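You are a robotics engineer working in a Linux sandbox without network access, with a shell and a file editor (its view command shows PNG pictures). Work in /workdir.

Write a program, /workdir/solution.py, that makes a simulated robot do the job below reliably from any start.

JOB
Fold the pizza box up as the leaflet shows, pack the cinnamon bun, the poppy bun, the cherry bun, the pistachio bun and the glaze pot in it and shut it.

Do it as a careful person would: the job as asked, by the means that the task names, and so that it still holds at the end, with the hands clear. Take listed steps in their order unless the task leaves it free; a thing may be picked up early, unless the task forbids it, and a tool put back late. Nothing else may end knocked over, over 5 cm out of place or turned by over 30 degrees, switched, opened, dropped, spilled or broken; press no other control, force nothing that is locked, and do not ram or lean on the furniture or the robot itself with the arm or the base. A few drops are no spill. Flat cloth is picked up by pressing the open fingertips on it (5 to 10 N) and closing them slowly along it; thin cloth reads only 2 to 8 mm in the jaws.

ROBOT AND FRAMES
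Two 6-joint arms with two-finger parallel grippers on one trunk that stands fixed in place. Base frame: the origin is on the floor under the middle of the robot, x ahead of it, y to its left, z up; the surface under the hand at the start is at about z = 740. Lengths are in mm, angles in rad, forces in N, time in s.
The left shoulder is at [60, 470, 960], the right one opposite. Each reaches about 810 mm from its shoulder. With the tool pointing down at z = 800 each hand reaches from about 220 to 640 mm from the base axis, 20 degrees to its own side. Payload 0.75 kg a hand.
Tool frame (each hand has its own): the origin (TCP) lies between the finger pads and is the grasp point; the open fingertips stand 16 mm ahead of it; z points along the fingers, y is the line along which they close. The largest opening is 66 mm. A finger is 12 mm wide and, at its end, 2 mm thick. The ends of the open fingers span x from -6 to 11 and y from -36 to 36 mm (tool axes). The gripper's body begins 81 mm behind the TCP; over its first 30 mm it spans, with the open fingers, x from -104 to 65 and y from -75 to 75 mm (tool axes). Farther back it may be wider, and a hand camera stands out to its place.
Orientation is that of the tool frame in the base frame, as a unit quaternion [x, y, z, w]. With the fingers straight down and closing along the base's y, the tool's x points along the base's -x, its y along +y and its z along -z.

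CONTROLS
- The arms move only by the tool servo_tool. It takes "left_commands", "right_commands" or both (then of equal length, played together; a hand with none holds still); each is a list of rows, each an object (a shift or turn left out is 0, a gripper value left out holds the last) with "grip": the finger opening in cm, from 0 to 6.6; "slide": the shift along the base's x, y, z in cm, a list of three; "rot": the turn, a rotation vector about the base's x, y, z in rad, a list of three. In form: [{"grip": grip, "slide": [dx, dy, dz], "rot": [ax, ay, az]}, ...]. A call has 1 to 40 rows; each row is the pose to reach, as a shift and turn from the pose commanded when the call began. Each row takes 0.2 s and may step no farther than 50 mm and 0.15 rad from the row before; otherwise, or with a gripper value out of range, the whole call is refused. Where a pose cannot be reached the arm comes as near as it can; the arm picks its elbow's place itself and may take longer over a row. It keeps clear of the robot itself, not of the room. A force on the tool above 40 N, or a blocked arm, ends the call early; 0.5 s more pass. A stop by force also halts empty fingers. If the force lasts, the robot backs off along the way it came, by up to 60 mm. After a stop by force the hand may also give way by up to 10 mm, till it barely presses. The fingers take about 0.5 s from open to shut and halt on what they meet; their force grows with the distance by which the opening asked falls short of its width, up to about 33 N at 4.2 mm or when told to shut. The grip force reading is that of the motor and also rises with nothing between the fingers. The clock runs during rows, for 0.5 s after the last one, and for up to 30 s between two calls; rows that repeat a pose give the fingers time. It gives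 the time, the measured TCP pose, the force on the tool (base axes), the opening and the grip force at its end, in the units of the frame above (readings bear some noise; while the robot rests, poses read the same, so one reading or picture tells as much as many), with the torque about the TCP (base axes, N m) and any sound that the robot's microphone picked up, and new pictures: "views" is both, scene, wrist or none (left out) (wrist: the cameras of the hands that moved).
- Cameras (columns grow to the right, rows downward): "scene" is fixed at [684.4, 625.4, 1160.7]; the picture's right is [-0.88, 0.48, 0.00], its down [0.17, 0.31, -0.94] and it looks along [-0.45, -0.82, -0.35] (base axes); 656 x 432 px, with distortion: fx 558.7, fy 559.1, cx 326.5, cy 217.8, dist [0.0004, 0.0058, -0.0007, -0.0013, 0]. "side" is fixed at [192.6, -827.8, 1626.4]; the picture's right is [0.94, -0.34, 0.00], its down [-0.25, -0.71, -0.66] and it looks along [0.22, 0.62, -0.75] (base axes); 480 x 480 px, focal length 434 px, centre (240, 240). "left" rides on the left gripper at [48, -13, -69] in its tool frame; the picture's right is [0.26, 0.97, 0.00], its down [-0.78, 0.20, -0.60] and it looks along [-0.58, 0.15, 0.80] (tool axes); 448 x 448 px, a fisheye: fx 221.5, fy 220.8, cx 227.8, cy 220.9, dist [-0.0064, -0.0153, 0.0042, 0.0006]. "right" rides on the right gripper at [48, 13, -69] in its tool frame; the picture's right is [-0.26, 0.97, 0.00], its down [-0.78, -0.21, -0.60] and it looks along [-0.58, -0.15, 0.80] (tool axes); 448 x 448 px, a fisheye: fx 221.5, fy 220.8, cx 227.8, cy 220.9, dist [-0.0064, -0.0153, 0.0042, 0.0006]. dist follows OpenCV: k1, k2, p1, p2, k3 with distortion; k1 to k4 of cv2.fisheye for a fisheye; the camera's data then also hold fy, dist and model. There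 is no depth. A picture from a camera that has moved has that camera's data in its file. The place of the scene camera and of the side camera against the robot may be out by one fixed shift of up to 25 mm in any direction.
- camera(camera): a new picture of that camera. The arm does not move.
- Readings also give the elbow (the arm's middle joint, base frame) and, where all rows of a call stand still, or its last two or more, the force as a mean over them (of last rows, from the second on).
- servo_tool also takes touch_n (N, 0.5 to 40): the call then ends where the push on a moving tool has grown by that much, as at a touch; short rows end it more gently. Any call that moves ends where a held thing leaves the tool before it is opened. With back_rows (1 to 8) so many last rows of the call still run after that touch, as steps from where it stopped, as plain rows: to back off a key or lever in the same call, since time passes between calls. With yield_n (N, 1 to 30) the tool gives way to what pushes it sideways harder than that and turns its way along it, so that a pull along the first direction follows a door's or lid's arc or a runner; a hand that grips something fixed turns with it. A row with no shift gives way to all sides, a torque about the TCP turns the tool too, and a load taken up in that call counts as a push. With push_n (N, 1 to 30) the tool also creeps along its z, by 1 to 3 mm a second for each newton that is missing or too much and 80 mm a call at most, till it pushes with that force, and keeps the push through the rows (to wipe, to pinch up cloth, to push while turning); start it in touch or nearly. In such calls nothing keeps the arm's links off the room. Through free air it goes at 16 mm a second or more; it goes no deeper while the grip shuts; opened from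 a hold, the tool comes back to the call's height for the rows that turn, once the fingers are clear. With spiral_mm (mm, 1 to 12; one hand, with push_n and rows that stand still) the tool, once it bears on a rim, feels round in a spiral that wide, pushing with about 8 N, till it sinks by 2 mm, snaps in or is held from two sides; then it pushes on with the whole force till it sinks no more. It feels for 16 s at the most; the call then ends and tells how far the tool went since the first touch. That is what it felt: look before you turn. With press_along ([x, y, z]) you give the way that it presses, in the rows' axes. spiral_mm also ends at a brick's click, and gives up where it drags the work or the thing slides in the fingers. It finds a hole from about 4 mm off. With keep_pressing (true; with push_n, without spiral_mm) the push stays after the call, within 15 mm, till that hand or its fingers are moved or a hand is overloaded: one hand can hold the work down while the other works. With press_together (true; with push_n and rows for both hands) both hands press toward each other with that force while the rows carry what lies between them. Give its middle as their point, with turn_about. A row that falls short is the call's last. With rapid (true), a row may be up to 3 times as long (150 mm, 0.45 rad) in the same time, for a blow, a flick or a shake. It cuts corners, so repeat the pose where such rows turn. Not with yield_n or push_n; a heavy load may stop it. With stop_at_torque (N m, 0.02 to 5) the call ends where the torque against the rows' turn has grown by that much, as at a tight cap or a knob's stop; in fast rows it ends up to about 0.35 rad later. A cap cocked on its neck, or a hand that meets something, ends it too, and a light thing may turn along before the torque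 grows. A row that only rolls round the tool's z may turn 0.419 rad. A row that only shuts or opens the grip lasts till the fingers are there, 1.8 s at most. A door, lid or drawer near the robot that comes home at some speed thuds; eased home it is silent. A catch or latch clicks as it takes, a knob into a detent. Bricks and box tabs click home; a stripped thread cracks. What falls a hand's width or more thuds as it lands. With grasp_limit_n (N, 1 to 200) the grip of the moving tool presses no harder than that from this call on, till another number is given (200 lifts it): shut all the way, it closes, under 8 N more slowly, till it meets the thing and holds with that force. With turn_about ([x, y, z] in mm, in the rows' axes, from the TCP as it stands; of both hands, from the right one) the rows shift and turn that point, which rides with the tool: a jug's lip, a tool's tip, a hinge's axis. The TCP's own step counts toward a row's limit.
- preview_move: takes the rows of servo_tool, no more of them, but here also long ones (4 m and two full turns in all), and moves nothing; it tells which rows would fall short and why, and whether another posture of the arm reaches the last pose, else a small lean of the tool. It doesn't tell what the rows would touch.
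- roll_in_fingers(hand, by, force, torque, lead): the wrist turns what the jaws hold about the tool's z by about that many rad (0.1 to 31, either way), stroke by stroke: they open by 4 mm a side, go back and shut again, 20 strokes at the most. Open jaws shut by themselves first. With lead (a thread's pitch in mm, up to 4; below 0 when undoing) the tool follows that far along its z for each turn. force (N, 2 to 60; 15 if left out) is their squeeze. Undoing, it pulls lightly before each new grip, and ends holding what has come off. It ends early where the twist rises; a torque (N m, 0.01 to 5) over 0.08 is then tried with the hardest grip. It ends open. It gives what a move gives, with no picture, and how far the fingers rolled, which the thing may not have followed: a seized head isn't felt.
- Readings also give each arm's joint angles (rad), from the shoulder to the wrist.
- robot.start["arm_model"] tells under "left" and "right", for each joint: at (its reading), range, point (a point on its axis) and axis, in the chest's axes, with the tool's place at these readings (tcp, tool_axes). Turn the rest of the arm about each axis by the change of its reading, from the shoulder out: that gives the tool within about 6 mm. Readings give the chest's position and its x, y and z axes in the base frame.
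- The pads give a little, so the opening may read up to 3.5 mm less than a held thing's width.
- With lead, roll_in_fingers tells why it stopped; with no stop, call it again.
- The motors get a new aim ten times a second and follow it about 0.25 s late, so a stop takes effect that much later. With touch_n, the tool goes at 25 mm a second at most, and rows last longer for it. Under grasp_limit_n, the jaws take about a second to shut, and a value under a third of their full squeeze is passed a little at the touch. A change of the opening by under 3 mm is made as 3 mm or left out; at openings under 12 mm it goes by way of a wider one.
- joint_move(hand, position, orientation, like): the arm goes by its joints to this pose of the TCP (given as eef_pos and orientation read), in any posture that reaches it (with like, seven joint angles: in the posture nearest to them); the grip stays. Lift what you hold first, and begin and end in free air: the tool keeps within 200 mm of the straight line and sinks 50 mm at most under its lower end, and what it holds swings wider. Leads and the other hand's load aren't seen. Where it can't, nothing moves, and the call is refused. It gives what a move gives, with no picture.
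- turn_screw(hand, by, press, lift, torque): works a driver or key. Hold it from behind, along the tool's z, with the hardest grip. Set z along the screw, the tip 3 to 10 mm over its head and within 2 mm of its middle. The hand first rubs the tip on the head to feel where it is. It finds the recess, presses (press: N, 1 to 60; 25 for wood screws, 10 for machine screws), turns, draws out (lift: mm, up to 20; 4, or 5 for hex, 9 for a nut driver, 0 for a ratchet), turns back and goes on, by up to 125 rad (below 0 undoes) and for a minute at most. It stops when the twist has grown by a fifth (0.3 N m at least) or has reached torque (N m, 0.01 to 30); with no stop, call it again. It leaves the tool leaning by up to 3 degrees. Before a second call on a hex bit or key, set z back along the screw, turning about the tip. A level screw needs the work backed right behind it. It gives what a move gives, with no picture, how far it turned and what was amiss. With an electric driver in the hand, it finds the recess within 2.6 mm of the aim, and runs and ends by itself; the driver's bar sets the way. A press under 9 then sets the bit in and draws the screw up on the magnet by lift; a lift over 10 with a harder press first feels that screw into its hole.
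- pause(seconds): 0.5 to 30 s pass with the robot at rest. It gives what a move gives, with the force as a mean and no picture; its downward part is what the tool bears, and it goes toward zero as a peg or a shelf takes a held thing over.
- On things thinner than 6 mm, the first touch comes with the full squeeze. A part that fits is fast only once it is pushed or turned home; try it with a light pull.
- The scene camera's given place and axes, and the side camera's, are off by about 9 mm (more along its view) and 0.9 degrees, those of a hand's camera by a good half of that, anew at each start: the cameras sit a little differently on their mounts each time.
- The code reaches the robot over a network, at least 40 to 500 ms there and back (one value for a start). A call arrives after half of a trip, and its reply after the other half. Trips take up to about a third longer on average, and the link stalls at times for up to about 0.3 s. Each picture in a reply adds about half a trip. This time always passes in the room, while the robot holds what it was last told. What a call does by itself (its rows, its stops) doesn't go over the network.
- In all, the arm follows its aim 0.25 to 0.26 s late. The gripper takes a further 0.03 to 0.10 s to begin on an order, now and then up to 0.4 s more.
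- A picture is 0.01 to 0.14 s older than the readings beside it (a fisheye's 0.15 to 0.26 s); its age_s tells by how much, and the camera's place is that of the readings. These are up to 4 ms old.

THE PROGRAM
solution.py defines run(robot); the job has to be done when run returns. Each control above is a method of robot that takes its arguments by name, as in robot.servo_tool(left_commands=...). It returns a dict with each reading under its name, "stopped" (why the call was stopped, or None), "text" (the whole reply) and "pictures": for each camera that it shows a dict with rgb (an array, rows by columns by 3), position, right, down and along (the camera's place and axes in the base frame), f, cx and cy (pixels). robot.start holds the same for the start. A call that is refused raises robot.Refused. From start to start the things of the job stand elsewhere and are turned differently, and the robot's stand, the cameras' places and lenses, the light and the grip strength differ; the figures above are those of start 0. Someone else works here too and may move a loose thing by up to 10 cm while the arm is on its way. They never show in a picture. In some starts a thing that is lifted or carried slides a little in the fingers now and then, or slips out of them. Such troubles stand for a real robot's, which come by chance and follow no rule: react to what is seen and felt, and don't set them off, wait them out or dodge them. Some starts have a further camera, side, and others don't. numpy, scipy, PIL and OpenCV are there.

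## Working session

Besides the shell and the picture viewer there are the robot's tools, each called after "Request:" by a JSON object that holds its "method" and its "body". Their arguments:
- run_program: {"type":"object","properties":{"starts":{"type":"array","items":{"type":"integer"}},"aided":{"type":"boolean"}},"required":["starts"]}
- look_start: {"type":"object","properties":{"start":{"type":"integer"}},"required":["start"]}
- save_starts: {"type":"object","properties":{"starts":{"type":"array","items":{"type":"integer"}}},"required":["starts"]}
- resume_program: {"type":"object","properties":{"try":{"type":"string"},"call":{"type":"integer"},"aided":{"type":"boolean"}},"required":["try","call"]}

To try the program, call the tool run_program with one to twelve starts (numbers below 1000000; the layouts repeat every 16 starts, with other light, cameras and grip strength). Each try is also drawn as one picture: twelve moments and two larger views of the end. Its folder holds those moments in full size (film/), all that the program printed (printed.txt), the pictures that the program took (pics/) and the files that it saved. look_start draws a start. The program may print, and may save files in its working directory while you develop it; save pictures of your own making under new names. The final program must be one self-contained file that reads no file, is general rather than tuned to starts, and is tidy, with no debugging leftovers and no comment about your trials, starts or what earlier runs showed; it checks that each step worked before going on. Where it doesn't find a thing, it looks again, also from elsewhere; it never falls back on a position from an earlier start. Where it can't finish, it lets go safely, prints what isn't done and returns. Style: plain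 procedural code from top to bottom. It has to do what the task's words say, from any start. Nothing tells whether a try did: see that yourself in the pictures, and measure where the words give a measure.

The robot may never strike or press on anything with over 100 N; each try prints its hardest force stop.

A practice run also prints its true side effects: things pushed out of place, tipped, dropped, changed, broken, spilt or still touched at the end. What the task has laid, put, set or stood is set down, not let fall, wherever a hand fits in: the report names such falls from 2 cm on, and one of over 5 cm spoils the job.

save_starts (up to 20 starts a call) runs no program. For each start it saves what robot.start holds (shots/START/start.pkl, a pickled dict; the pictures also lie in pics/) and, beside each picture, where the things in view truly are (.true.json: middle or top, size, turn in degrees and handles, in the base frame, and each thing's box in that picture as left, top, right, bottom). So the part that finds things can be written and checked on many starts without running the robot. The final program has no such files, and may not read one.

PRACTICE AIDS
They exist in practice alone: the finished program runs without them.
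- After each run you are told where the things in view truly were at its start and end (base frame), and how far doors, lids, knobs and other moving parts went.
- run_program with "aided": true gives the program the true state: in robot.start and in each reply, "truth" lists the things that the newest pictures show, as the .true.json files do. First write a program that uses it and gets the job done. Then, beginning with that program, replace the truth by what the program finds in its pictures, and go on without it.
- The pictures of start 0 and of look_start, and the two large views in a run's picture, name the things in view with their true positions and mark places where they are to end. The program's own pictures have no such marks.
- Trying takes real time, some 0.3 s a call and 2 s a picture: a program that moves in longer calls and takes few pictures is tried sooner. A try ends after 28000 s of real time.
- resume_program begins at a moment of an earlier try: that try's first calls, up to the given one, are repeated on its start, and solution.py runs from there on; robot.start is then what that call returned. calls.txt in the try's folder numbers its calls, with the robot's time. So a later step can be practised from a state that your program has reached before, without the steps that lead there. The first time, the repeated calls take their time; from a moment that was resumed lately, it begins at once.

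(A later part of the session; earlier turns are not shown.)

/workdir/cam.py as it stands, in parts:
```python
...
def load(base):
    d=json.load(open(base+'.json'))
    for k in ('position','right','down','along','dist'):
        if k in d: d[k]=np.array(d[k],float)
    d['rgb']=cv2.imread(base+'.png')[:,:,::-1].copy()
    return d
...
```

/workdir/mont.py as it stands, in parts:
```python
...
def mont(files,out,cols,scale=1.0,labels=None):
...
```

```bash
cd /workdir; cat cam.py; cat fit0.py; cat cal2.py; cat mk.sh pm.py pr.sh
```

```text
import numpy as np, cv2, json, glob
from scipy.spatial.transform import Rotation as Rot
np.set_printoptions(precision=1,suppress=True,linewidth=200)
def load(base):
    d=json.load(open(base+'.json'))
    for k in ('position','right','down','along','dist'):
        if k in d: d[k]=np.array(d[k],float)
    d['rgb']=cv2.imread(base+'.png')[:,:,::-1].copy()
    return d
def camRT(p):
    R=np.column_stack([p['right'],p['down'],p['along']]); u,s,v=np.linalg.svd(R)
    return u@v,np.array(p['position'],float)
def projc(p,Q):
    x,y,z=Q[...,0],Q[...,1],Q[...,2]
    fy=p.get('fy',p['f'])
    if p.get('model')=='fisheye':
        r=np.hypot(x,y)+1e-9; th=np.arctan2(r,z); k=p['dist']; t2=th*th
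        s=th*(1+t2*(k[0]+t2*(k[1]+t2*(k[2]+t2*k[3]))))/r
        return np.stack([p['cx']+p['f']*x*s,p['cy']+fy*y*s],-1)
    z=np.maximum(z,1e-3); a=x/z;b=y/z
    if 'dist' in p:
        k=p['dist']; r2=np.minimum(a*a+b*b,4); s=1+r2*(k[0]+r2*(k[1]+r2*k[4]))
        a,b=a*s+2*k[2]*a*b+k[3]*(r2+2*a*a),b*s+k[2]*(r2+2*b*b)+2*k[3]*a*b
    return np.stack([p['cx']+p['f']*a,p['cy']+fy*b],-1)
def proj(p,P,RT=None):
    R,t=RT or camRT(p)
    return projc(p,(np.asarray(P,float)-t)@R)
def Rz(a): return np.array([[np.cos(a),-np.sin(a),0],[np.sin(a),np.cos(a),0],[0,0,1]])
def rectify(p,c,yaw,xr,yr,s,RT=None):
    X,Y=np.meshgrid(np.arange(xr[0],xr[1],1/s),np.arange(yr[0],yr[1],1/s),indexing='ij')
    P=np.stack([X,Y,0*X],-1)@Rz(yaw).T+c
    uv=proj(p,P,RT).astype(np.float32)
    return cv2.remap(p['rgb'],uv[...,0],uv[...,1],cv2.INTER_CUBIC)
from cam import *
from scipy.ndimage import map_coordinates, gaussian_filter1d
import pickle
HALF=[(0,-206),(33,-206),(34,-209),(66,-209),(67,-206),(86,-206),(88.7,-156),(94,-152.5),(132.5,-152.5),(142.5,-133),(142.5,-94),(144.5,-93),(144.5,93),(142.5,94),(142.5,133),(132.5,152.5),(94,152.5),(87,156.5),(97,159.5),(107,168.5),(115,180.5),(131.5,206.5),(131.5,309.5),(87,326.5),(81.5,333.5),(70,377.7),(0,377.7)]
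CRE=[((91.5,-93),(91.5,93)),((0,96.5),(88,96.5)),((0,149.7),(86,149.7)),((0,333.4),(82,333.4)),((87,158),(87,328)),((0,-96.5),(30,-96.5)),((95,93.3),(140,93.3)),((95,-93.3),(140,-93.3)),((93,-148),(93,-98)),((93,148),(93,98)),((36,-89.8),(66,-89.8))]
def samples(step=7):
    P=[];N=[];K=[]
    for kind,segs in ((0,list(zip(HALF,HALF[1:]))),(1,CRE)):
        for a,b in segs:
            a=np.array(a,float);b=np.array(b,float);L=np.linalg.norm(b-a)
            if L<12: continue
            n=int(L//step); d=(b-a)/L
            for u in (np.arange(n)+.5)/n:
                for s in (1,-1):
                    P.append(np.r_[(a+(b-a)*u)*[s,1],3]); N.append([-d[1]*s,d[0],0]); K.append(kind)
    return np.array(P),np.array(N),np.array(K)
def chans(rgb):
    x=np.log(cv2.GaussianBlur(rgb.astype(np.float32),(0,0),0.7)+4)
    C=(x[...,1]-x[...,0])-.45*(x[...,2]-x[...,1]); Y=x[...,:2].mean(-1)
    bad=cv2.dilate((rgb.max(-1)<55).astype(np.uint8),np.ones((1,1)))
    bad=cv2.dilate(cv2.morphologyEx(bad,cv2.MORPH_OPEN,np.ones((7,7))),np.ones((7,7)))
    return C,Y,bad
def fit(p,R,t,P,N,K,sched=(20,14,9,6,4,3,2,1.5,1.5)):
    C,Y,bad=chans(p['rgb']); H,W=C.shape
    T=np.cross(N,[0,0,1])
    for sig in sched:
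        uv=proj(p,P,(R,t)); tu=proj(p,P+T,(R,t))-uv; tu/=np.linalg.norm(tu,axis=1)[:,None]
        n=np.c_[-tu[:,1],tu[:,0]]; n*=np.sign(((proj(p,P+N,(R,t))-uv)*n).sum(1))[:,None]
        r=int(2.5*sig+4); d=np.arange(-r,r+.1,0.5)
        g=uv[:,None,None,:]+d[None,:,None,None]*n[:,None,None,:]+np.arange(-3,4,1.5)[None,None,:,None]*tu[:,None,None,:]
        co=[g[...,1],g[...,0]]
        c=map_coordinates(C,co,order=1).mean(2); y=map_coordinates(Y,co,order=1).mean(2); b=map_coordinates(bad,co,order=0,cval=1).max(2)
        s0=gaussian_filter1d(c,2.4,order=1,axis=1)/0.006; s1=gaussian_filter1d(y,2.6,order=2,axis=1)/0.003
        s=np.clip(np.where(K[:,None]==0,s0,s1),0,None)*(1-b)
        pk=np.zeros_like(s); pk[:,1:-1]=(s[:,1:-1]>s[:,:-2])&(s[:,1:-1]>=s[:,2:])&(b[:,2:]==0)&(b[:,:-2]==0)
        off=np.zeros_like(s); off[:,1:-1]=.25*(s[:,:-2]-s[:,2:])/np.minimum(s[:,:-2]-2*s[:,1:-1]+s[:,2:],-1e-9)
        D=d+off*pk; sc=pk*s**3/(0.4+s**3)
        Q=(P-t)@R; J=np.zeros((len(P),6))
        for k in range(6):
            e=np.zeros(6); e[k]=1
            J[:,k]=((projc(p,Q-e[:3]*.1-np.cross(e[3:]*1e-3,Q))-uv)*n).sum(1)/(.1 if k<3 else 1e-3)
        x=np.zeros(6); pr=np.diag(1/np.array([10,10,10,.06,.06,.06])**2)
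        for it in range(5):
            w=sc*np.exp(-.5*((D-(J@x)[:,None])/sig)**2); ws=w.sum(1); m=(w*D).sum(1)/(ws+1e-9); ww=ws/(ws+0.15)
            Hs=J.T@(J*ww[:,None]); x=np.linalg.solve(Hs+pr*sig**2,J.T@(ww*m))
        t=t+R@x[:3]; R=R@Rot.from_rotvec(x[3:]).as_matrix()
    vis=b[:,len(d)//2]==0
    return R,t,ww[vis].mean(),vis.sum(),np.sqrt(((m-J@x)**2*ww).sum()/ww.sum()),Hs
def boxpose(TR):
    A=[];Bq=[]
    loc={'':(0,0),' right front ear':(118,-122.6),' left front ear':(-118,-122.6),' right side':(118,0),' left side':(-118,0),' front wall':(0,-123.2),' wall top':(0,-153),' inner wall':(0,-182.3),' back wall':(0,123.2),' right back ear':(118,122.6),' left back ear':(-118,122.6)}
    for k,v in loc.items():
        if 'pizza box'+k in TR: A.append(complex(*v)); Bq.append(complex(*TR['pizza box'+k]['centre'][:2]))
    A=np.array(A);Bq=np.array(Bq); r=((Bq-Bq.mean())*np.conj(A-A.mean())).sum(); r/=abs(r); c=Bq.mean()-r*A.mean()
    return np.array([c.real,c.imag,740]),np.angle(r)
if __name__=='__main__':
    P0,N0,K=samples(); acc=0;cnt=0; OUT={}
    for s in (0,3,15):
        TR,L=pickle.load(open(f'runs/007_start{s}/log.pkl','rb')); c,yaw=boxpose(TR); B=Rz(yaw)
        for a in L:
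            p=a['pic']; R0,t0=camRT(p)
            R,t,q,nv,rms,Hs=fit(p,R0,t0,P0@B.T+c,N0@B.T,K)
            a.update(Rc=R,tc=t,qual=q,nv=nv,Hs=Hs)
            if 0: print(s,a['h'],'%.2f %d %.2f'%(q,nv,rms),(t-t0)@R0,np.degrees(Rot.from_matrix(R0.T@R).as_rotvec()))
            if q>0.6 and a['h']=='right':
                im=rectify(p,c+[0,0,3],yaw,(-160,160),(-225,395),3,(R,t)).astype(np.float32)
                X,Y=np.meshgrid(np.arange(-160,160,1/3),np.arange(-225,395,1/3),indexing='ij'); Pw=np.stack([X,Y,0*X],-1)@B.T+c
                dd=np.linalg.norm(Pw-t,axis=-1); w=((t[2]-743)/dd)**4/dd**4*cv2.erode((im.max(-1)>70).astype(np.uint8),np.ones((31,31)))
                acc=acc+im*w[...,None]; cnt=cnt+w
        OUT[s]=(c,yaw,L)
    pickle.dump(OUT,open('tmp/calib.pkl','wb'))
    im=(acc+acc[::-1])/(cnt+cnt[::-1]+1e-20)[...,None]; im=np.clip((im-im.mean((0,1)))*3+im.mean((0,1)),0,255).astype(np.uint8)[:,:,::-1].copy()
    f=lambda x,y:(int((y+225)*3),int((x+160)*3))
    for a,b in list(zip(HALF,HALF[1:]))+CRE: cv2.line(im,f(-a[0],a[1]),f(-b[0],b[1]),(255,0,0),1)
    cv2.imwrite('tmp/a.png',im)
from cal1_lib import *
import cv2
from cam import proj
from mont import mont
CAL={}
ims=[]
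for s,(c,yaw,L) in OUT.items():
  for h in ('right','left'):
    A=[a for a in L if a['h']==h and a['qual']>.6]; Ms=[mount(h,a) for a in A]; M=(Rot.from_matrix([m[0] for m in Ms]).mean().as_matrix(),np.mean([m[1] for m in Ms],0))
    mode='b'
    def res(x,raw=False):
        r=[]
        for a in A:
            Rc,tc,p,R=model(h,a,x,M,mode); dt=(tc-a['tc'])@Rc; dr=Rot.from_matrix(a['Rc'].T@Rc).as_rotvec()
            tip=M[0].T@(np.array([0,0,16])-M[1]); r.append(np.r_[dt+np.cross(dr,tip),np.degrees(dr)*3])
        return np.r_[np.ravel(r),x/0.05]
    x=least_squares(res,np.zeros(33)).x
    Rm=M[0]@Rot.from_rotvec(x[9:12]).as_matrix(); tm=M[1]+x[6:9]*100
    CAL[s,h]=(np.r_[x[:6],x[30:33]*100,x[6:9]*100,x[9:12]],Rm,tm); print(s,h,np.degrees(x[:6]),x[30:33]*100,tm,M[1])
    p=dict(A[2]['pic']); p['rgb']=np.median([a['pic']['rgb'] for a in A],0).astype(np.uint8)
    for y in (33,-33):
        X,Z=np.meshgrid(np.arange(-25,25,1/6),np.arange(-30,25,1/6)); uv=proj(p,np.stack([X,0*X+y,Z],-1),(Rm,tm)).astype(np.float32)
        im=(255*(cv2.remap(p['rgb'],uv[...,0],uv[...,1],cv2.INTER_CUBIC)/255.)**.5).astype(np.uint8)[:,:,::-1].copy()
        for v in (-6,0,6): cv2.line(im,((v+25)*6,0),((v+25)*6,400),(0,255,0),1)
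        for v in (0,16): cv2.line(im,(0,(v+30)*6),(400,(v+30)*6),(0,255,0),1)
        ims.append(im)
pickle.dump(CAL,open('tmp/CAL.pkl','wb'))
mont(ims,'tmp/a.png',4)
L=pickle.load(open('runs/008_start0/log.pkl','rb')); ims=[]
for k,ax in ((0,0),(2,0),(4,1),(6,1)):
    a=L[k]; xl,Rm,tm=CAL[0,'left']; p,R=fk6('left',a['q']['left']+xl[:6]); p=p+xl[6:9]; RT=(R@Rm,p+R@tm)
    xr=CAL[0,'right'][0]; p,R=fk6('right',a['q']['right']+xr[:6]); p=p+xr[6:9]
    U,Z=np.meshgrid(np.arange(-130,100,1/2),np.arange(-230,30,1/2)); P=np.stack([U,0*U+(33 if k==0 else 0),Z],-1) if ax==0 else np.stack([0*U,U,Z],-1)
    uv=proj(a['pic'],P@R.T+p,RT).astype(np.float32); im=cv2.remap(a['pic']['rgb'],uv[...,0],uv[...,1],cv2.INTER_CUBIC)[:,:,::-1].copy()
    for v in range(-120,100,20): cv2.line(im,((v+130)*2,0),((v+130)*2,600),(0,255*(v==0),255),1)
    for v in range(-220,30,20): cv2.line(im,(0,(v+230)*2),(600,(v+230)*2),(0,255*(v==0),255),1)
    ims.append(im)
mont(ims,'tmp/b.png',4)
#!/bin/bash
cd /workdir; cat core.py fold.py pack.py dbg.py $1 > solution.py; python3 -m pyflakes solution.py 2>/dev/null | head; python3 -c "import ast;ast.parse(open('solution.py').read())"
import sys,glob
from mont import *
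run=sorted(glob.glob('runs/%s_*'%sys.argv[1]))[0] if sys.argv[1]!='l' else sorted(glob.glob('runs/*'))[-1]
pat=sys.argv[2].split(','); a,b=int(sys.argv[3]),int(sys.argv[4]); cols=int(sys.argv[5]); sc=float(sys.argv[6])
f=[x for x in sorted(glob.glob(run+'/pics/*.png')) if any(p in x.split('/')[-1] for p in pat) and a<=int(x.split('/')[-1].split('_')[0])<=b]
mont(f,'tmp/a.png',cols,sc,[x.split('/')[-1][:-4] for x in f])
#!/bin/bash
# pr.sh [n] : head of the newest printed.txt, leaving out what run_program's tail shows
f=$(ls -d /workdir/runs/* | tail -1)/printed.txt; head -c -${1:-1950} $f | cut -c1-170
```

View /workdir/start0/pics/000_scene.png

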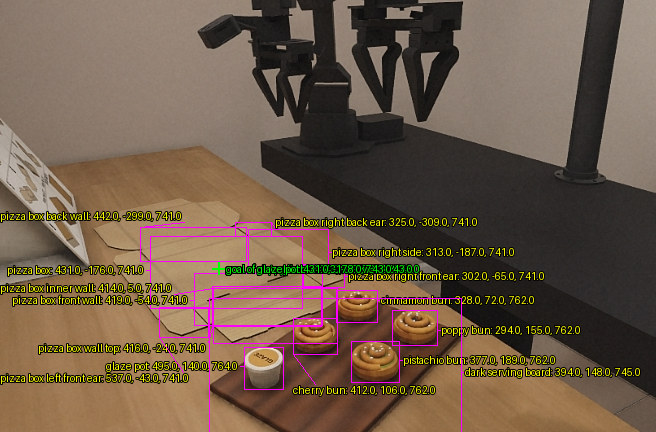

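```bash
cd /workdir && ls runs/058*/pics runs/052*/pics runs/040*/pics runs/007_start3/pics | grep -v json | tr '\n' ' ' | cut -c1-1500; cat mont.py; cat cal1_lib.py | head -40; sed -n 1,40p runs/007_start3/calls.txt | cut -c1-200 | head -12; ls runs/007_start3
```

```text
runs/007_start3/pics: 000_left.png 000_right.png 000_scene.png 000_side.png 003_right.png 005_right.png 006_right.png 008_right.png 009_right.png 011_right.png 012_right.png 013_right.png 015_right.png 016_right.png 018_right.png 019_right.png 021_right.png 022_right.png 024_right.png 025_right.png 026_right.png 028_right.png 029_right.png 031_right.png 032_right.png 034_right.png 035_right.png 037_right.png 038_right.png 040_right.png 041_right.png 042_right.png 044_right.png 045_right.png 048_left.png 050_left.png 051_left.png 052_left.png 054_left.png 055_left.png 057_left.png 058_left.png 059_left.png 061_left.png 062_left.png 064_left.png 065_left.png 067_left.png 068_left.png 069_left.png  runs/040_start3/pics: 176_scene.png 177_right.png 239_right.png 240_scene.png 241_side.png 244_right.png 318_scene.png  runs/052_start3/pics: 398_scene.png 399_right.png 403_right.png 404_scene.png 405_side.png 409_right.png 416_right.png 417_scene.png 418_side.png 422_right.png 480_right.png 481_scene.png 482_side.png 485_right.png 591_scene.png  runs/058_start3/pics: 399_scene.png 400_right.png 404_right.png 405_scene.png 406_side.png 410_right.png 417_right.png 418_scene.png 419_side.png 423_right.png 594_right.png 595_scene.png 596_side.png 599_right.png 617_left.png 618_scene.png 619_right.png 703_left.png 704_scene.png 705_right.png 719_scene.png 720_right.png 731_left.png 732_scene.png 741_scene.png 
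import sys,cv2,numpy as np
def mont(files,out,cols,scale=1.0,labels=None):
    ims=[cv2.imread(f) if isinstance(f,str) else f for f in files]
    h=max(i.shape[0] for i in ims); w=max(i.shape[1] for i in ims)
    rows=(len(ims)+cols-1)//cols
    M=np.zeros((rows*h,cols*w,3),np.uint8)
    for k,i in enumerate(ims):
        M[k//cols*h:k//cols*h+i.shape[0],k%cols*w:k%cols*w+i.shape[1]]=i
        if labels: cv2.putText(M,str(labels[k]),(k%cols*w+4,k//cols*h+18),0,0.6,(0,255,255),2)
    if scale!=1: M=cv2.resize(M,None,fx=scale,fy=scale,interpolation=cv2.INTER_AREA if scale<1 else cv2.INTER_CUBIC)
    cv2.imwrite(out,M)
from kin import *
from cam import camRT
from scipy.optimize import least_squares
OUT=pickle.load(open('tmp/calib.pkl','rb'))
def grav(h,q):
    p,R,J=fk6(h,q,True); c=-110*R[:,2]-15*R[:,0]
    Jc=J[:3]+np.cross(J[3:].T,c).T
    return -Jc[2]/100
def mount(h,a):
    p,R=fk6(h,a['q']); R=Rot.from_quat(a['quat']).as_matrix(); Rc,tc=camRT(a['pic']); return R.T@Rc,R.T@(tc-a['pr'])
def model(h,a,x,M,mode):
    g=grav(h,a['q']); q=a['q']+x[:6]
    if 'f' in mode: q=q+x[12:18]*g
    if 's' in mode: q=q+x[18:24]*np.tanh(g/0.03)
    if 'd' in mode: q=q+x[24:30]*np.sign(a['dq'])
    p,R=fk6(h,q); Rc=R@M[0]@Rot.from_rotvec(x[9:12]).as_matrix(); tc=p+R@(M[1]+x[6:9]*100)
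    if 'b' in mode: tc=tc+x[30:33]*100
    return Rc,tc,p,R
1 1.8 s joint_move
2 3.6 s joint_move
3 7.4 s servo_tool
4 10.2 s servo_tool
5 12.6 s servo_tool
6 16.6 s servo_tool
7 18.6 s servo_tool
8 21.2 s servo_tool
9 23.6 s servo_tool
10 26.4 s servo_tool
11 29.4 s servo_tool
12 31.5 s servo_tool
calls.txt
film
film.png
log.pkl
pics
printed.txt
solution.py
```

```bash
cd /workdir && cat runs/007_start3/solution.py | tail -45; python3 -c "
from mont import *
r='runs/058_start3/pics/'
mont([r+x for x in ('400_right.png','410_right.png','423_right.png','599_right.png','617_left.png','703_left.png')],'tmp/a.png',3,1.0)"
```

```text
    M=(Rz(a)@Ry(q2+q3)).T@R
    q5=np.arccos(np.clip(M[2,2],-1,1)); q4=np.arctan2(M[1,2],M[0,2]); q6=np.arctan2(M[2,1],-M[2,0])
    return np.array([s*a,q2,q3,s*q4,q5,s*q6])
def toolR(z,y):
    z=np.array(z,float); z/=np.linalg.norm(z); y=np.array(y,float); y=y-z*(y@z); y/=np.linalg.norm(y)
    return np.column_stack([np.cross(y,z),y,z])
def ok(h,p,R):
    q=ik(h,p,R); return q is not None and (q>LO).all() and (q<HI).all()
def fk6(h,q,jac=False):
    s=-1 if h=='left' else 1
    o=np.array([60,-470*s,960.]); R1=Rz(s*q[0]); R2=R1@Ry(q[1]); e=o+R2@[59.7,0,300]; R3=R2@Ry(q[2]); w=e+R3@[0,0,300.]
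    R4=R3@Rz(s*q[3]); R5=R4@Ry(q[4]); R=R5@Rz(s*q[5]); p=w+199.7*R[:,2]
    if not jac: return p,R
    ax=np.array([s*R1[:,2],R1[:,1],R1[:,1],s*R3[:,2],R4[:,1],s*R5[:,2]]); pt=np.array([o,o,e,w,w,w])
    return p,R,np.hstack([np.cross(ax,p-pt),ax]).T
def run(robot):
    init(robot); tr(robot.start)
    b=TR['pizza box']; c=np.array(b['centre'])
    rng=np.random.default_rng(1); L=[]
    park={'right':np.array([350,-450,1000.]),'left':np.array([330,330,1020.])}
    R0=toolR([0,0,-1],[0,1,0])
    for h in park:
        o=robot.joint_move(hand=h,position=list(park[h]),orientation=[0,1,0,0]); S[h]=[park[h].copy(),R0,66]
    for h,N in (('right',30),('left',16)):
        k=0
        while k<N:
            if h=='right':
                p=np.array([rng.uniform(310,520),c[1]+rng.uniform(-230,130),rng.uniform(810,960)]); z=[rng.uniform(-.5,.3),rng.uniform(-.4,.5),-1]
            else:
                p=np.array([rng.uniform(310,520),rng.uniform(-160,60),rng.uniform(830,960)]); z=[rng.uniform(-.3,.5),rng.uniform(-.9,0),-1]
            a=rng.uniform(-1.5,1.5)
            R=toolR(z,[np.sin(a),np.cos(a),0])
            p0,Ra,_=S[h]; rv=Rot.from_matrix(R@Ra.T).as_rotvec()
            good=True
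            for u in np.linspace(0,1,8):
                q=ik(h,p0+(p-p0)*u,Rot.from_rotvec(rv*u).as_matrix()@Ra)
                if q is None or (q<LO+.08).any() or (q>HI-.08).any() or q[4]<0.3: good=False
            if not good: continue
            qp=ik(h,p0+(p-p0)*.9,Rot.from_rotvec(rv*.9).as_matrix()@Ra)
            k+=1
            o=go(h,p,R,hold=1,views='wrist')
            pic=o['pictures'][h]
            L.append(dict(h=h,p=p,R=R,qc=ik(h,p,R),dq=(ik(h,p,R)-qp)*10,q=np.array(o[h+'_joint angles'])[[0,1,3,4,5,6]],pr=o[h+'_eef_pos'],quat=o[h+'_orientation'],pic=pic,ex=extra(o)))
        robot.joint_move(hand=h,position=list(park[h]),orientation=[0,1,0,0]); S[h]=[park[h].copy(),R0,66]
    pickle.dump((TR,L),open('log.pkl','wb'))
```

View /workdir/tmp/a.png

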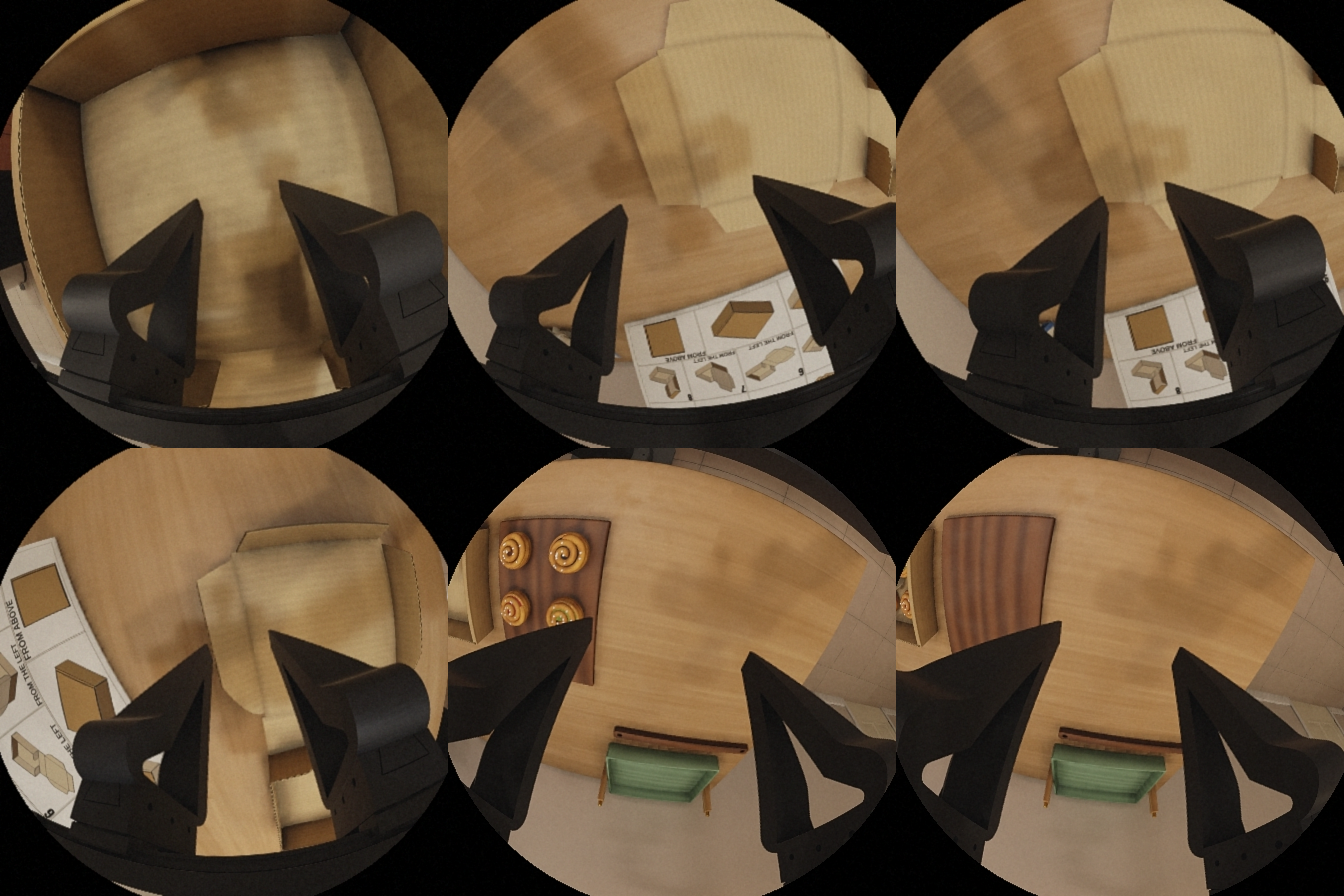

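```bash
cd /workdir && ls shots; ls shots/1 shots/1/pics; python3 -c "
from mont import *
import glob
mont([glob.glob('shots/%d/pics/*right.png'%s)[0] for s in range(16)],'tmp/a.png',4,0.75,list(range(16)))"
```

```text
0
1
10
11
12
13
14
15
2
3
4
5
6
7
8
9
shots/1:
pics
start.pkl

shots/1/pics:
000_left.json
000_left.png
000_left.true.json
000_right.json
000_right.png
000_right.true.json
000_scene.json
000_scene.png
000_scene.true.json
000_side.json
000_side.png
000_side.true.json
```

View /workdir/tmp/a.png

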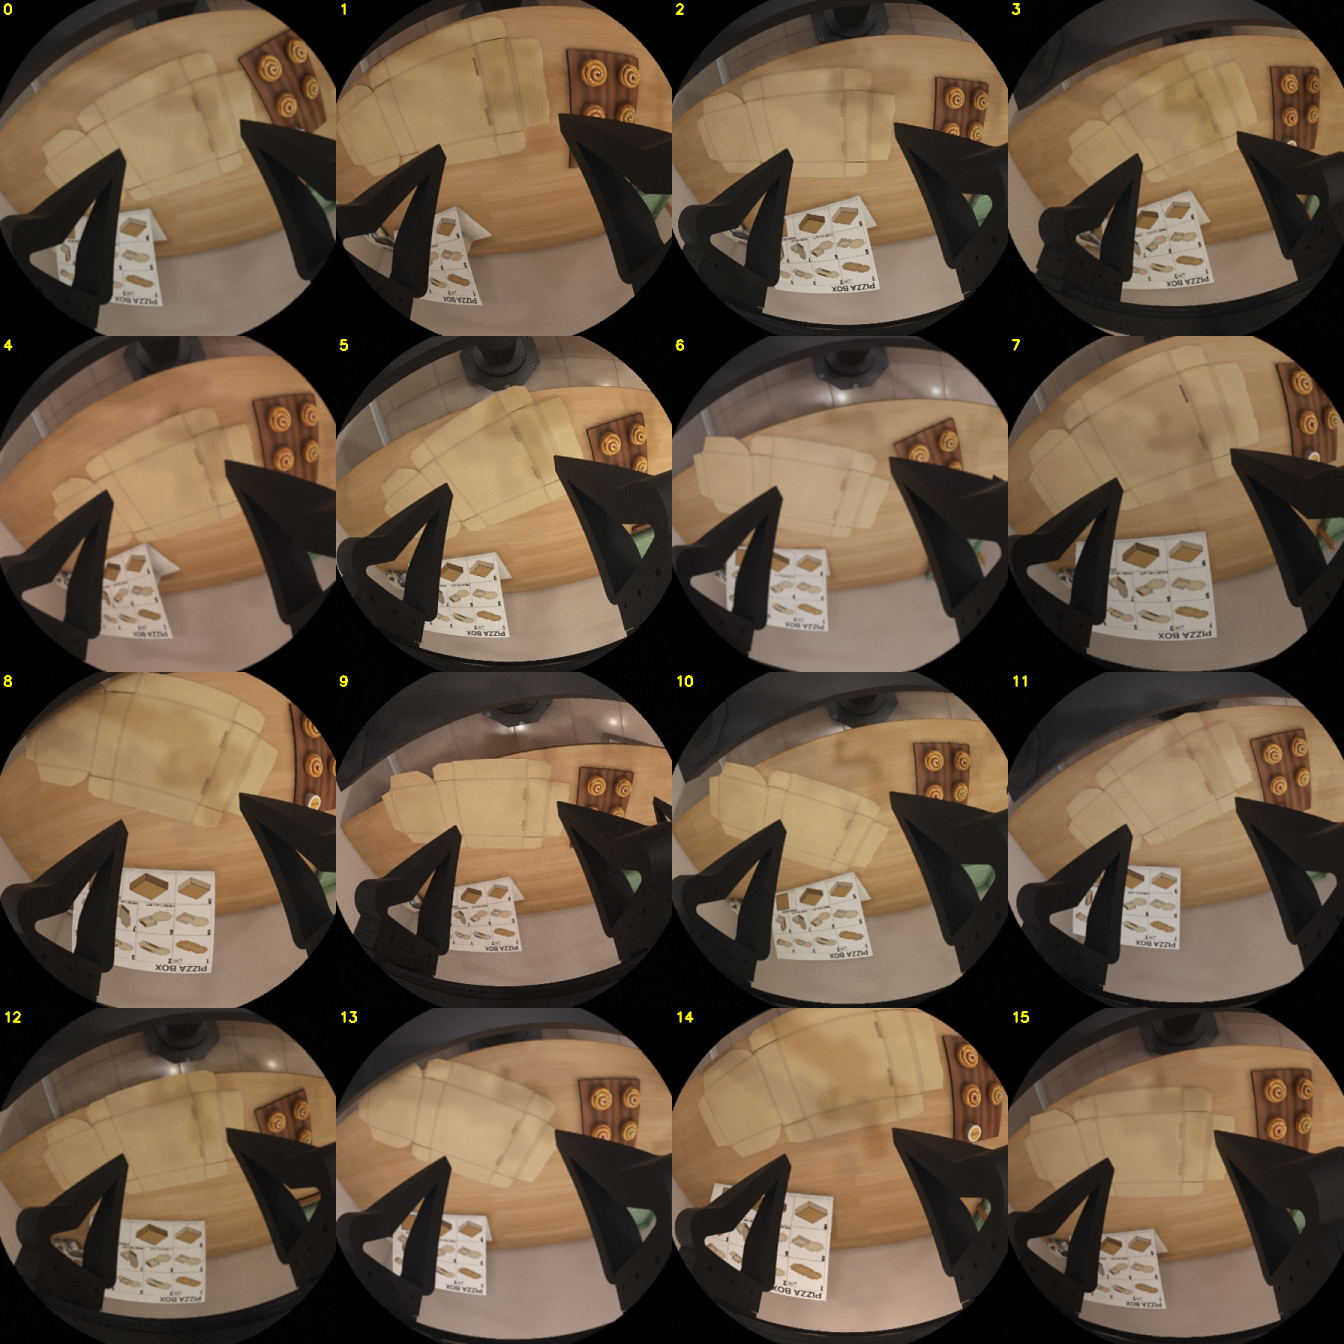

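```bash
cd /workdir && python3 -c "
import pickle,numpy as np
T=pickle.load(open('tmp/truth16.pkl','rb'))
print(type(T)); t=T[1]
for k,v in t.items(): print(k,{a:b for a,b in v.items() if a in('centre','size','yaw','top','top_z')})
for s in range(16):
    t=T[s]; o=''
    for k,v in t.items():
        if not k.startswith('pizza') and 'bun' not in k and 'pot' not in k and 'goal' not in k: o+=' %s %s %s y%s;'%(k[:8],v.get('centre',v.get('top')),v.get('size'),v.get('yaw'))
    print(s,o)
"; cat tmp/t2.py | head -20
```

```text
<class 'dict'>
pizza box {'centre': [346.0, -193.0, 741.0], 'size': [183.0, 193.0, 3.0], 'yaw': 179.0}
cinnamon bun {'centre': [338.0, 108.0, 762.0], 'top_z': 778.0}
pizza box inside {'top': [346.0, -194.0, 743.0], 'size': [156.0, 156.0], 'yaw': 179.0}
poppy bun {'centre': [342.0, 198.0, 762.0], 'top_z': 778.0}
cherry bun {'centre': [428.0, 104.0, 762.0], 'top_z': 779.0}
pistachio bun {'centre': [432.0, 194.0, 762.0], 'top_z': 778.0}
glaze pot {'centre': [518.0, 101.0, 764.0], 'size': [43.0, 43.0, 29.0], 'yaw': -92.0}
pizza box front wall {'centre': [349.0, -69.0, 741.0]}
pizza box wall top {'centre': [349.0, -39.0, 741.0]}
pizza box inner wall {'centre': [350.0, -10.0, 741.0]}
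pizza box right front ear {'centre': [231.0, -68.0, 741.0]}
pizza box left front ear {'centre': [467.0, -72.0, 741.0]}
pizza box right side {'centre': [228.0, -190.0, 741.0]}
pizza box left side {'centre': [464.0, -195.0, 741.0]}
dark serving board {'centre': [430.0, 149.0, 745.0], 'size': [180.0, 270.0, 10.0], 'yaw': -92.0}
pizza box back wall {'centre': [344.0, -316.0, 741.0]}
0  dark ser [394.0, 148.0, 745.0] [180.0, 270.0, 10.0] y-68.0;
1  dark ser [430.0, 149.0, 745.0] [180.0, 270.0, 10.0] y-92.0;
2  dark ser [486.0, 205.0, 745.0] [180.0, 270.0, 10.0] y-93.0;
3  dark ser [418.0, 150.0, 745.0] [180.0, 270.0, 10.0] y-90.0;
4  dark ser [474.0, 202.0, 745.0] [180.0, 270.0, 10.0] y-87.0;
5  dark ser [508.0, 238.0, 745.0] [180.0, 270.0, 10.0] y-78.0;
6  dark ser [498.0, 106.0, 745.0] [180.0, 270.0, 10.0] y-71.0;
7  dark ser [467.0, 126.0, 745.0] [180.0, 270.0, 10.0] y-87.0;
8 
9  dark ser [498.0, 159.0, 745.0] [180.0, 270.0, 10.0] y-98.0;
10  dark ser [448.0, 73.0, 745.0] [180.0, 270.0, 10.0] y-94.0;
11  dark ser [407.0, 181.0, 745.0] [180.0, 270.0, 10.0] y-82.0; dark tru [675.0, 440.0, 748.0] [314.0, 24.0, 16.0] y-90.0;
12  dark ser [491.0, 182.0, 745.0] [180.0, 270.0, 10.0] y-71.0;
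13  dark ser [420.0, 242.0, 745.0] [180.0, 270.0, 10.0] y-86.0; dark tru [675.0, 490.0, 748.0] [314.0, 24.0, 16.0] y-90.0;
14 
15  dark ser [436.0, 147.0, 745.0] [180.0, 270.0, 10.0] y-88.0;
import sys,time,pickle; sys.path.insert(0,'.')
from solution import *
HALF=[(0,-206),(86,-206),(132.5,-152.5),(142.5,-133),(144.5,-93),(144.5,93),(142.5,133),(132.5,152.5),(131.5,206.5),(131.5,309.5),(70,377.7)]
ALL=pickle.load(open('tmp/truth16.pkl','rb'))
LAY=[(431,-176,185),(346,-193,179),(433,-201,170),(392,-210,193),(489,-118,185),(448,-108,194),(490,-259,156),(422,-260,183),(349,-216,149),(433,-163,167),(478,-324,144),(360,-155,193),(432,-182,182),(379,-114,146),(329,-258,183),(439,-218,167)]
for h in ('left','right'): ARM[h]={'cal':np.zeros(15)}
for s in range(16):
    T=ALL[s]; THINGS[:]=[{'foot':np.array([*T[k]['centre'][:2],TABLE+10]),'radius':POT if 'pot' in k else BUN} for k in ('cinnamon bun','poppy bun','cherry bun','pistachio bun','glaze pot')]
    BOX['at']=np.array([*LAY[s][:2],TABLE]); BOX['yaw']=np.radians(LAY[s][2])
    edge=min(min(on_box(sx*x,y)[0] for x,y in HALF for sx in (1,-1)),min(t['foot'][0] for t in THINGS)-50)
    a,b=THINGS[0]['foot'],THINGS[4]['foot']; x=max(edge+95,330); y=np.interp(x+90*np.sign(a[1]-b[1]),(a[0],b[0]),(a[1],b[1]))-45-98-22
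    BOX['at']=np.array([x,y,TABLE]); BOX['yaw']=np.pi; t0=time.time()
    spots=[t['foot'] for t in THINGS]+[on_box(*s,CARD) for s in SLOTS[2:]]+[on_box(0,-39,CARD)]
    print(s,'e%d %d,%d'%(edge,x,y),end=' ')
    for t,sl in zip(THINGS,SLOTS):
        goal=on_box(*sl,CARD)
        for _ in range(3):
            if np.linalg.norm(t['foot']-goal)<1: break
            rate,foot,b=next_carry(t,goal,spots); print('%.0f%s%.0f'%(b[0]*1000,b[1][0],abs(b[2])*57),end=' '); t['foot']=np.array(foot)
        print('|',end=' ')
```

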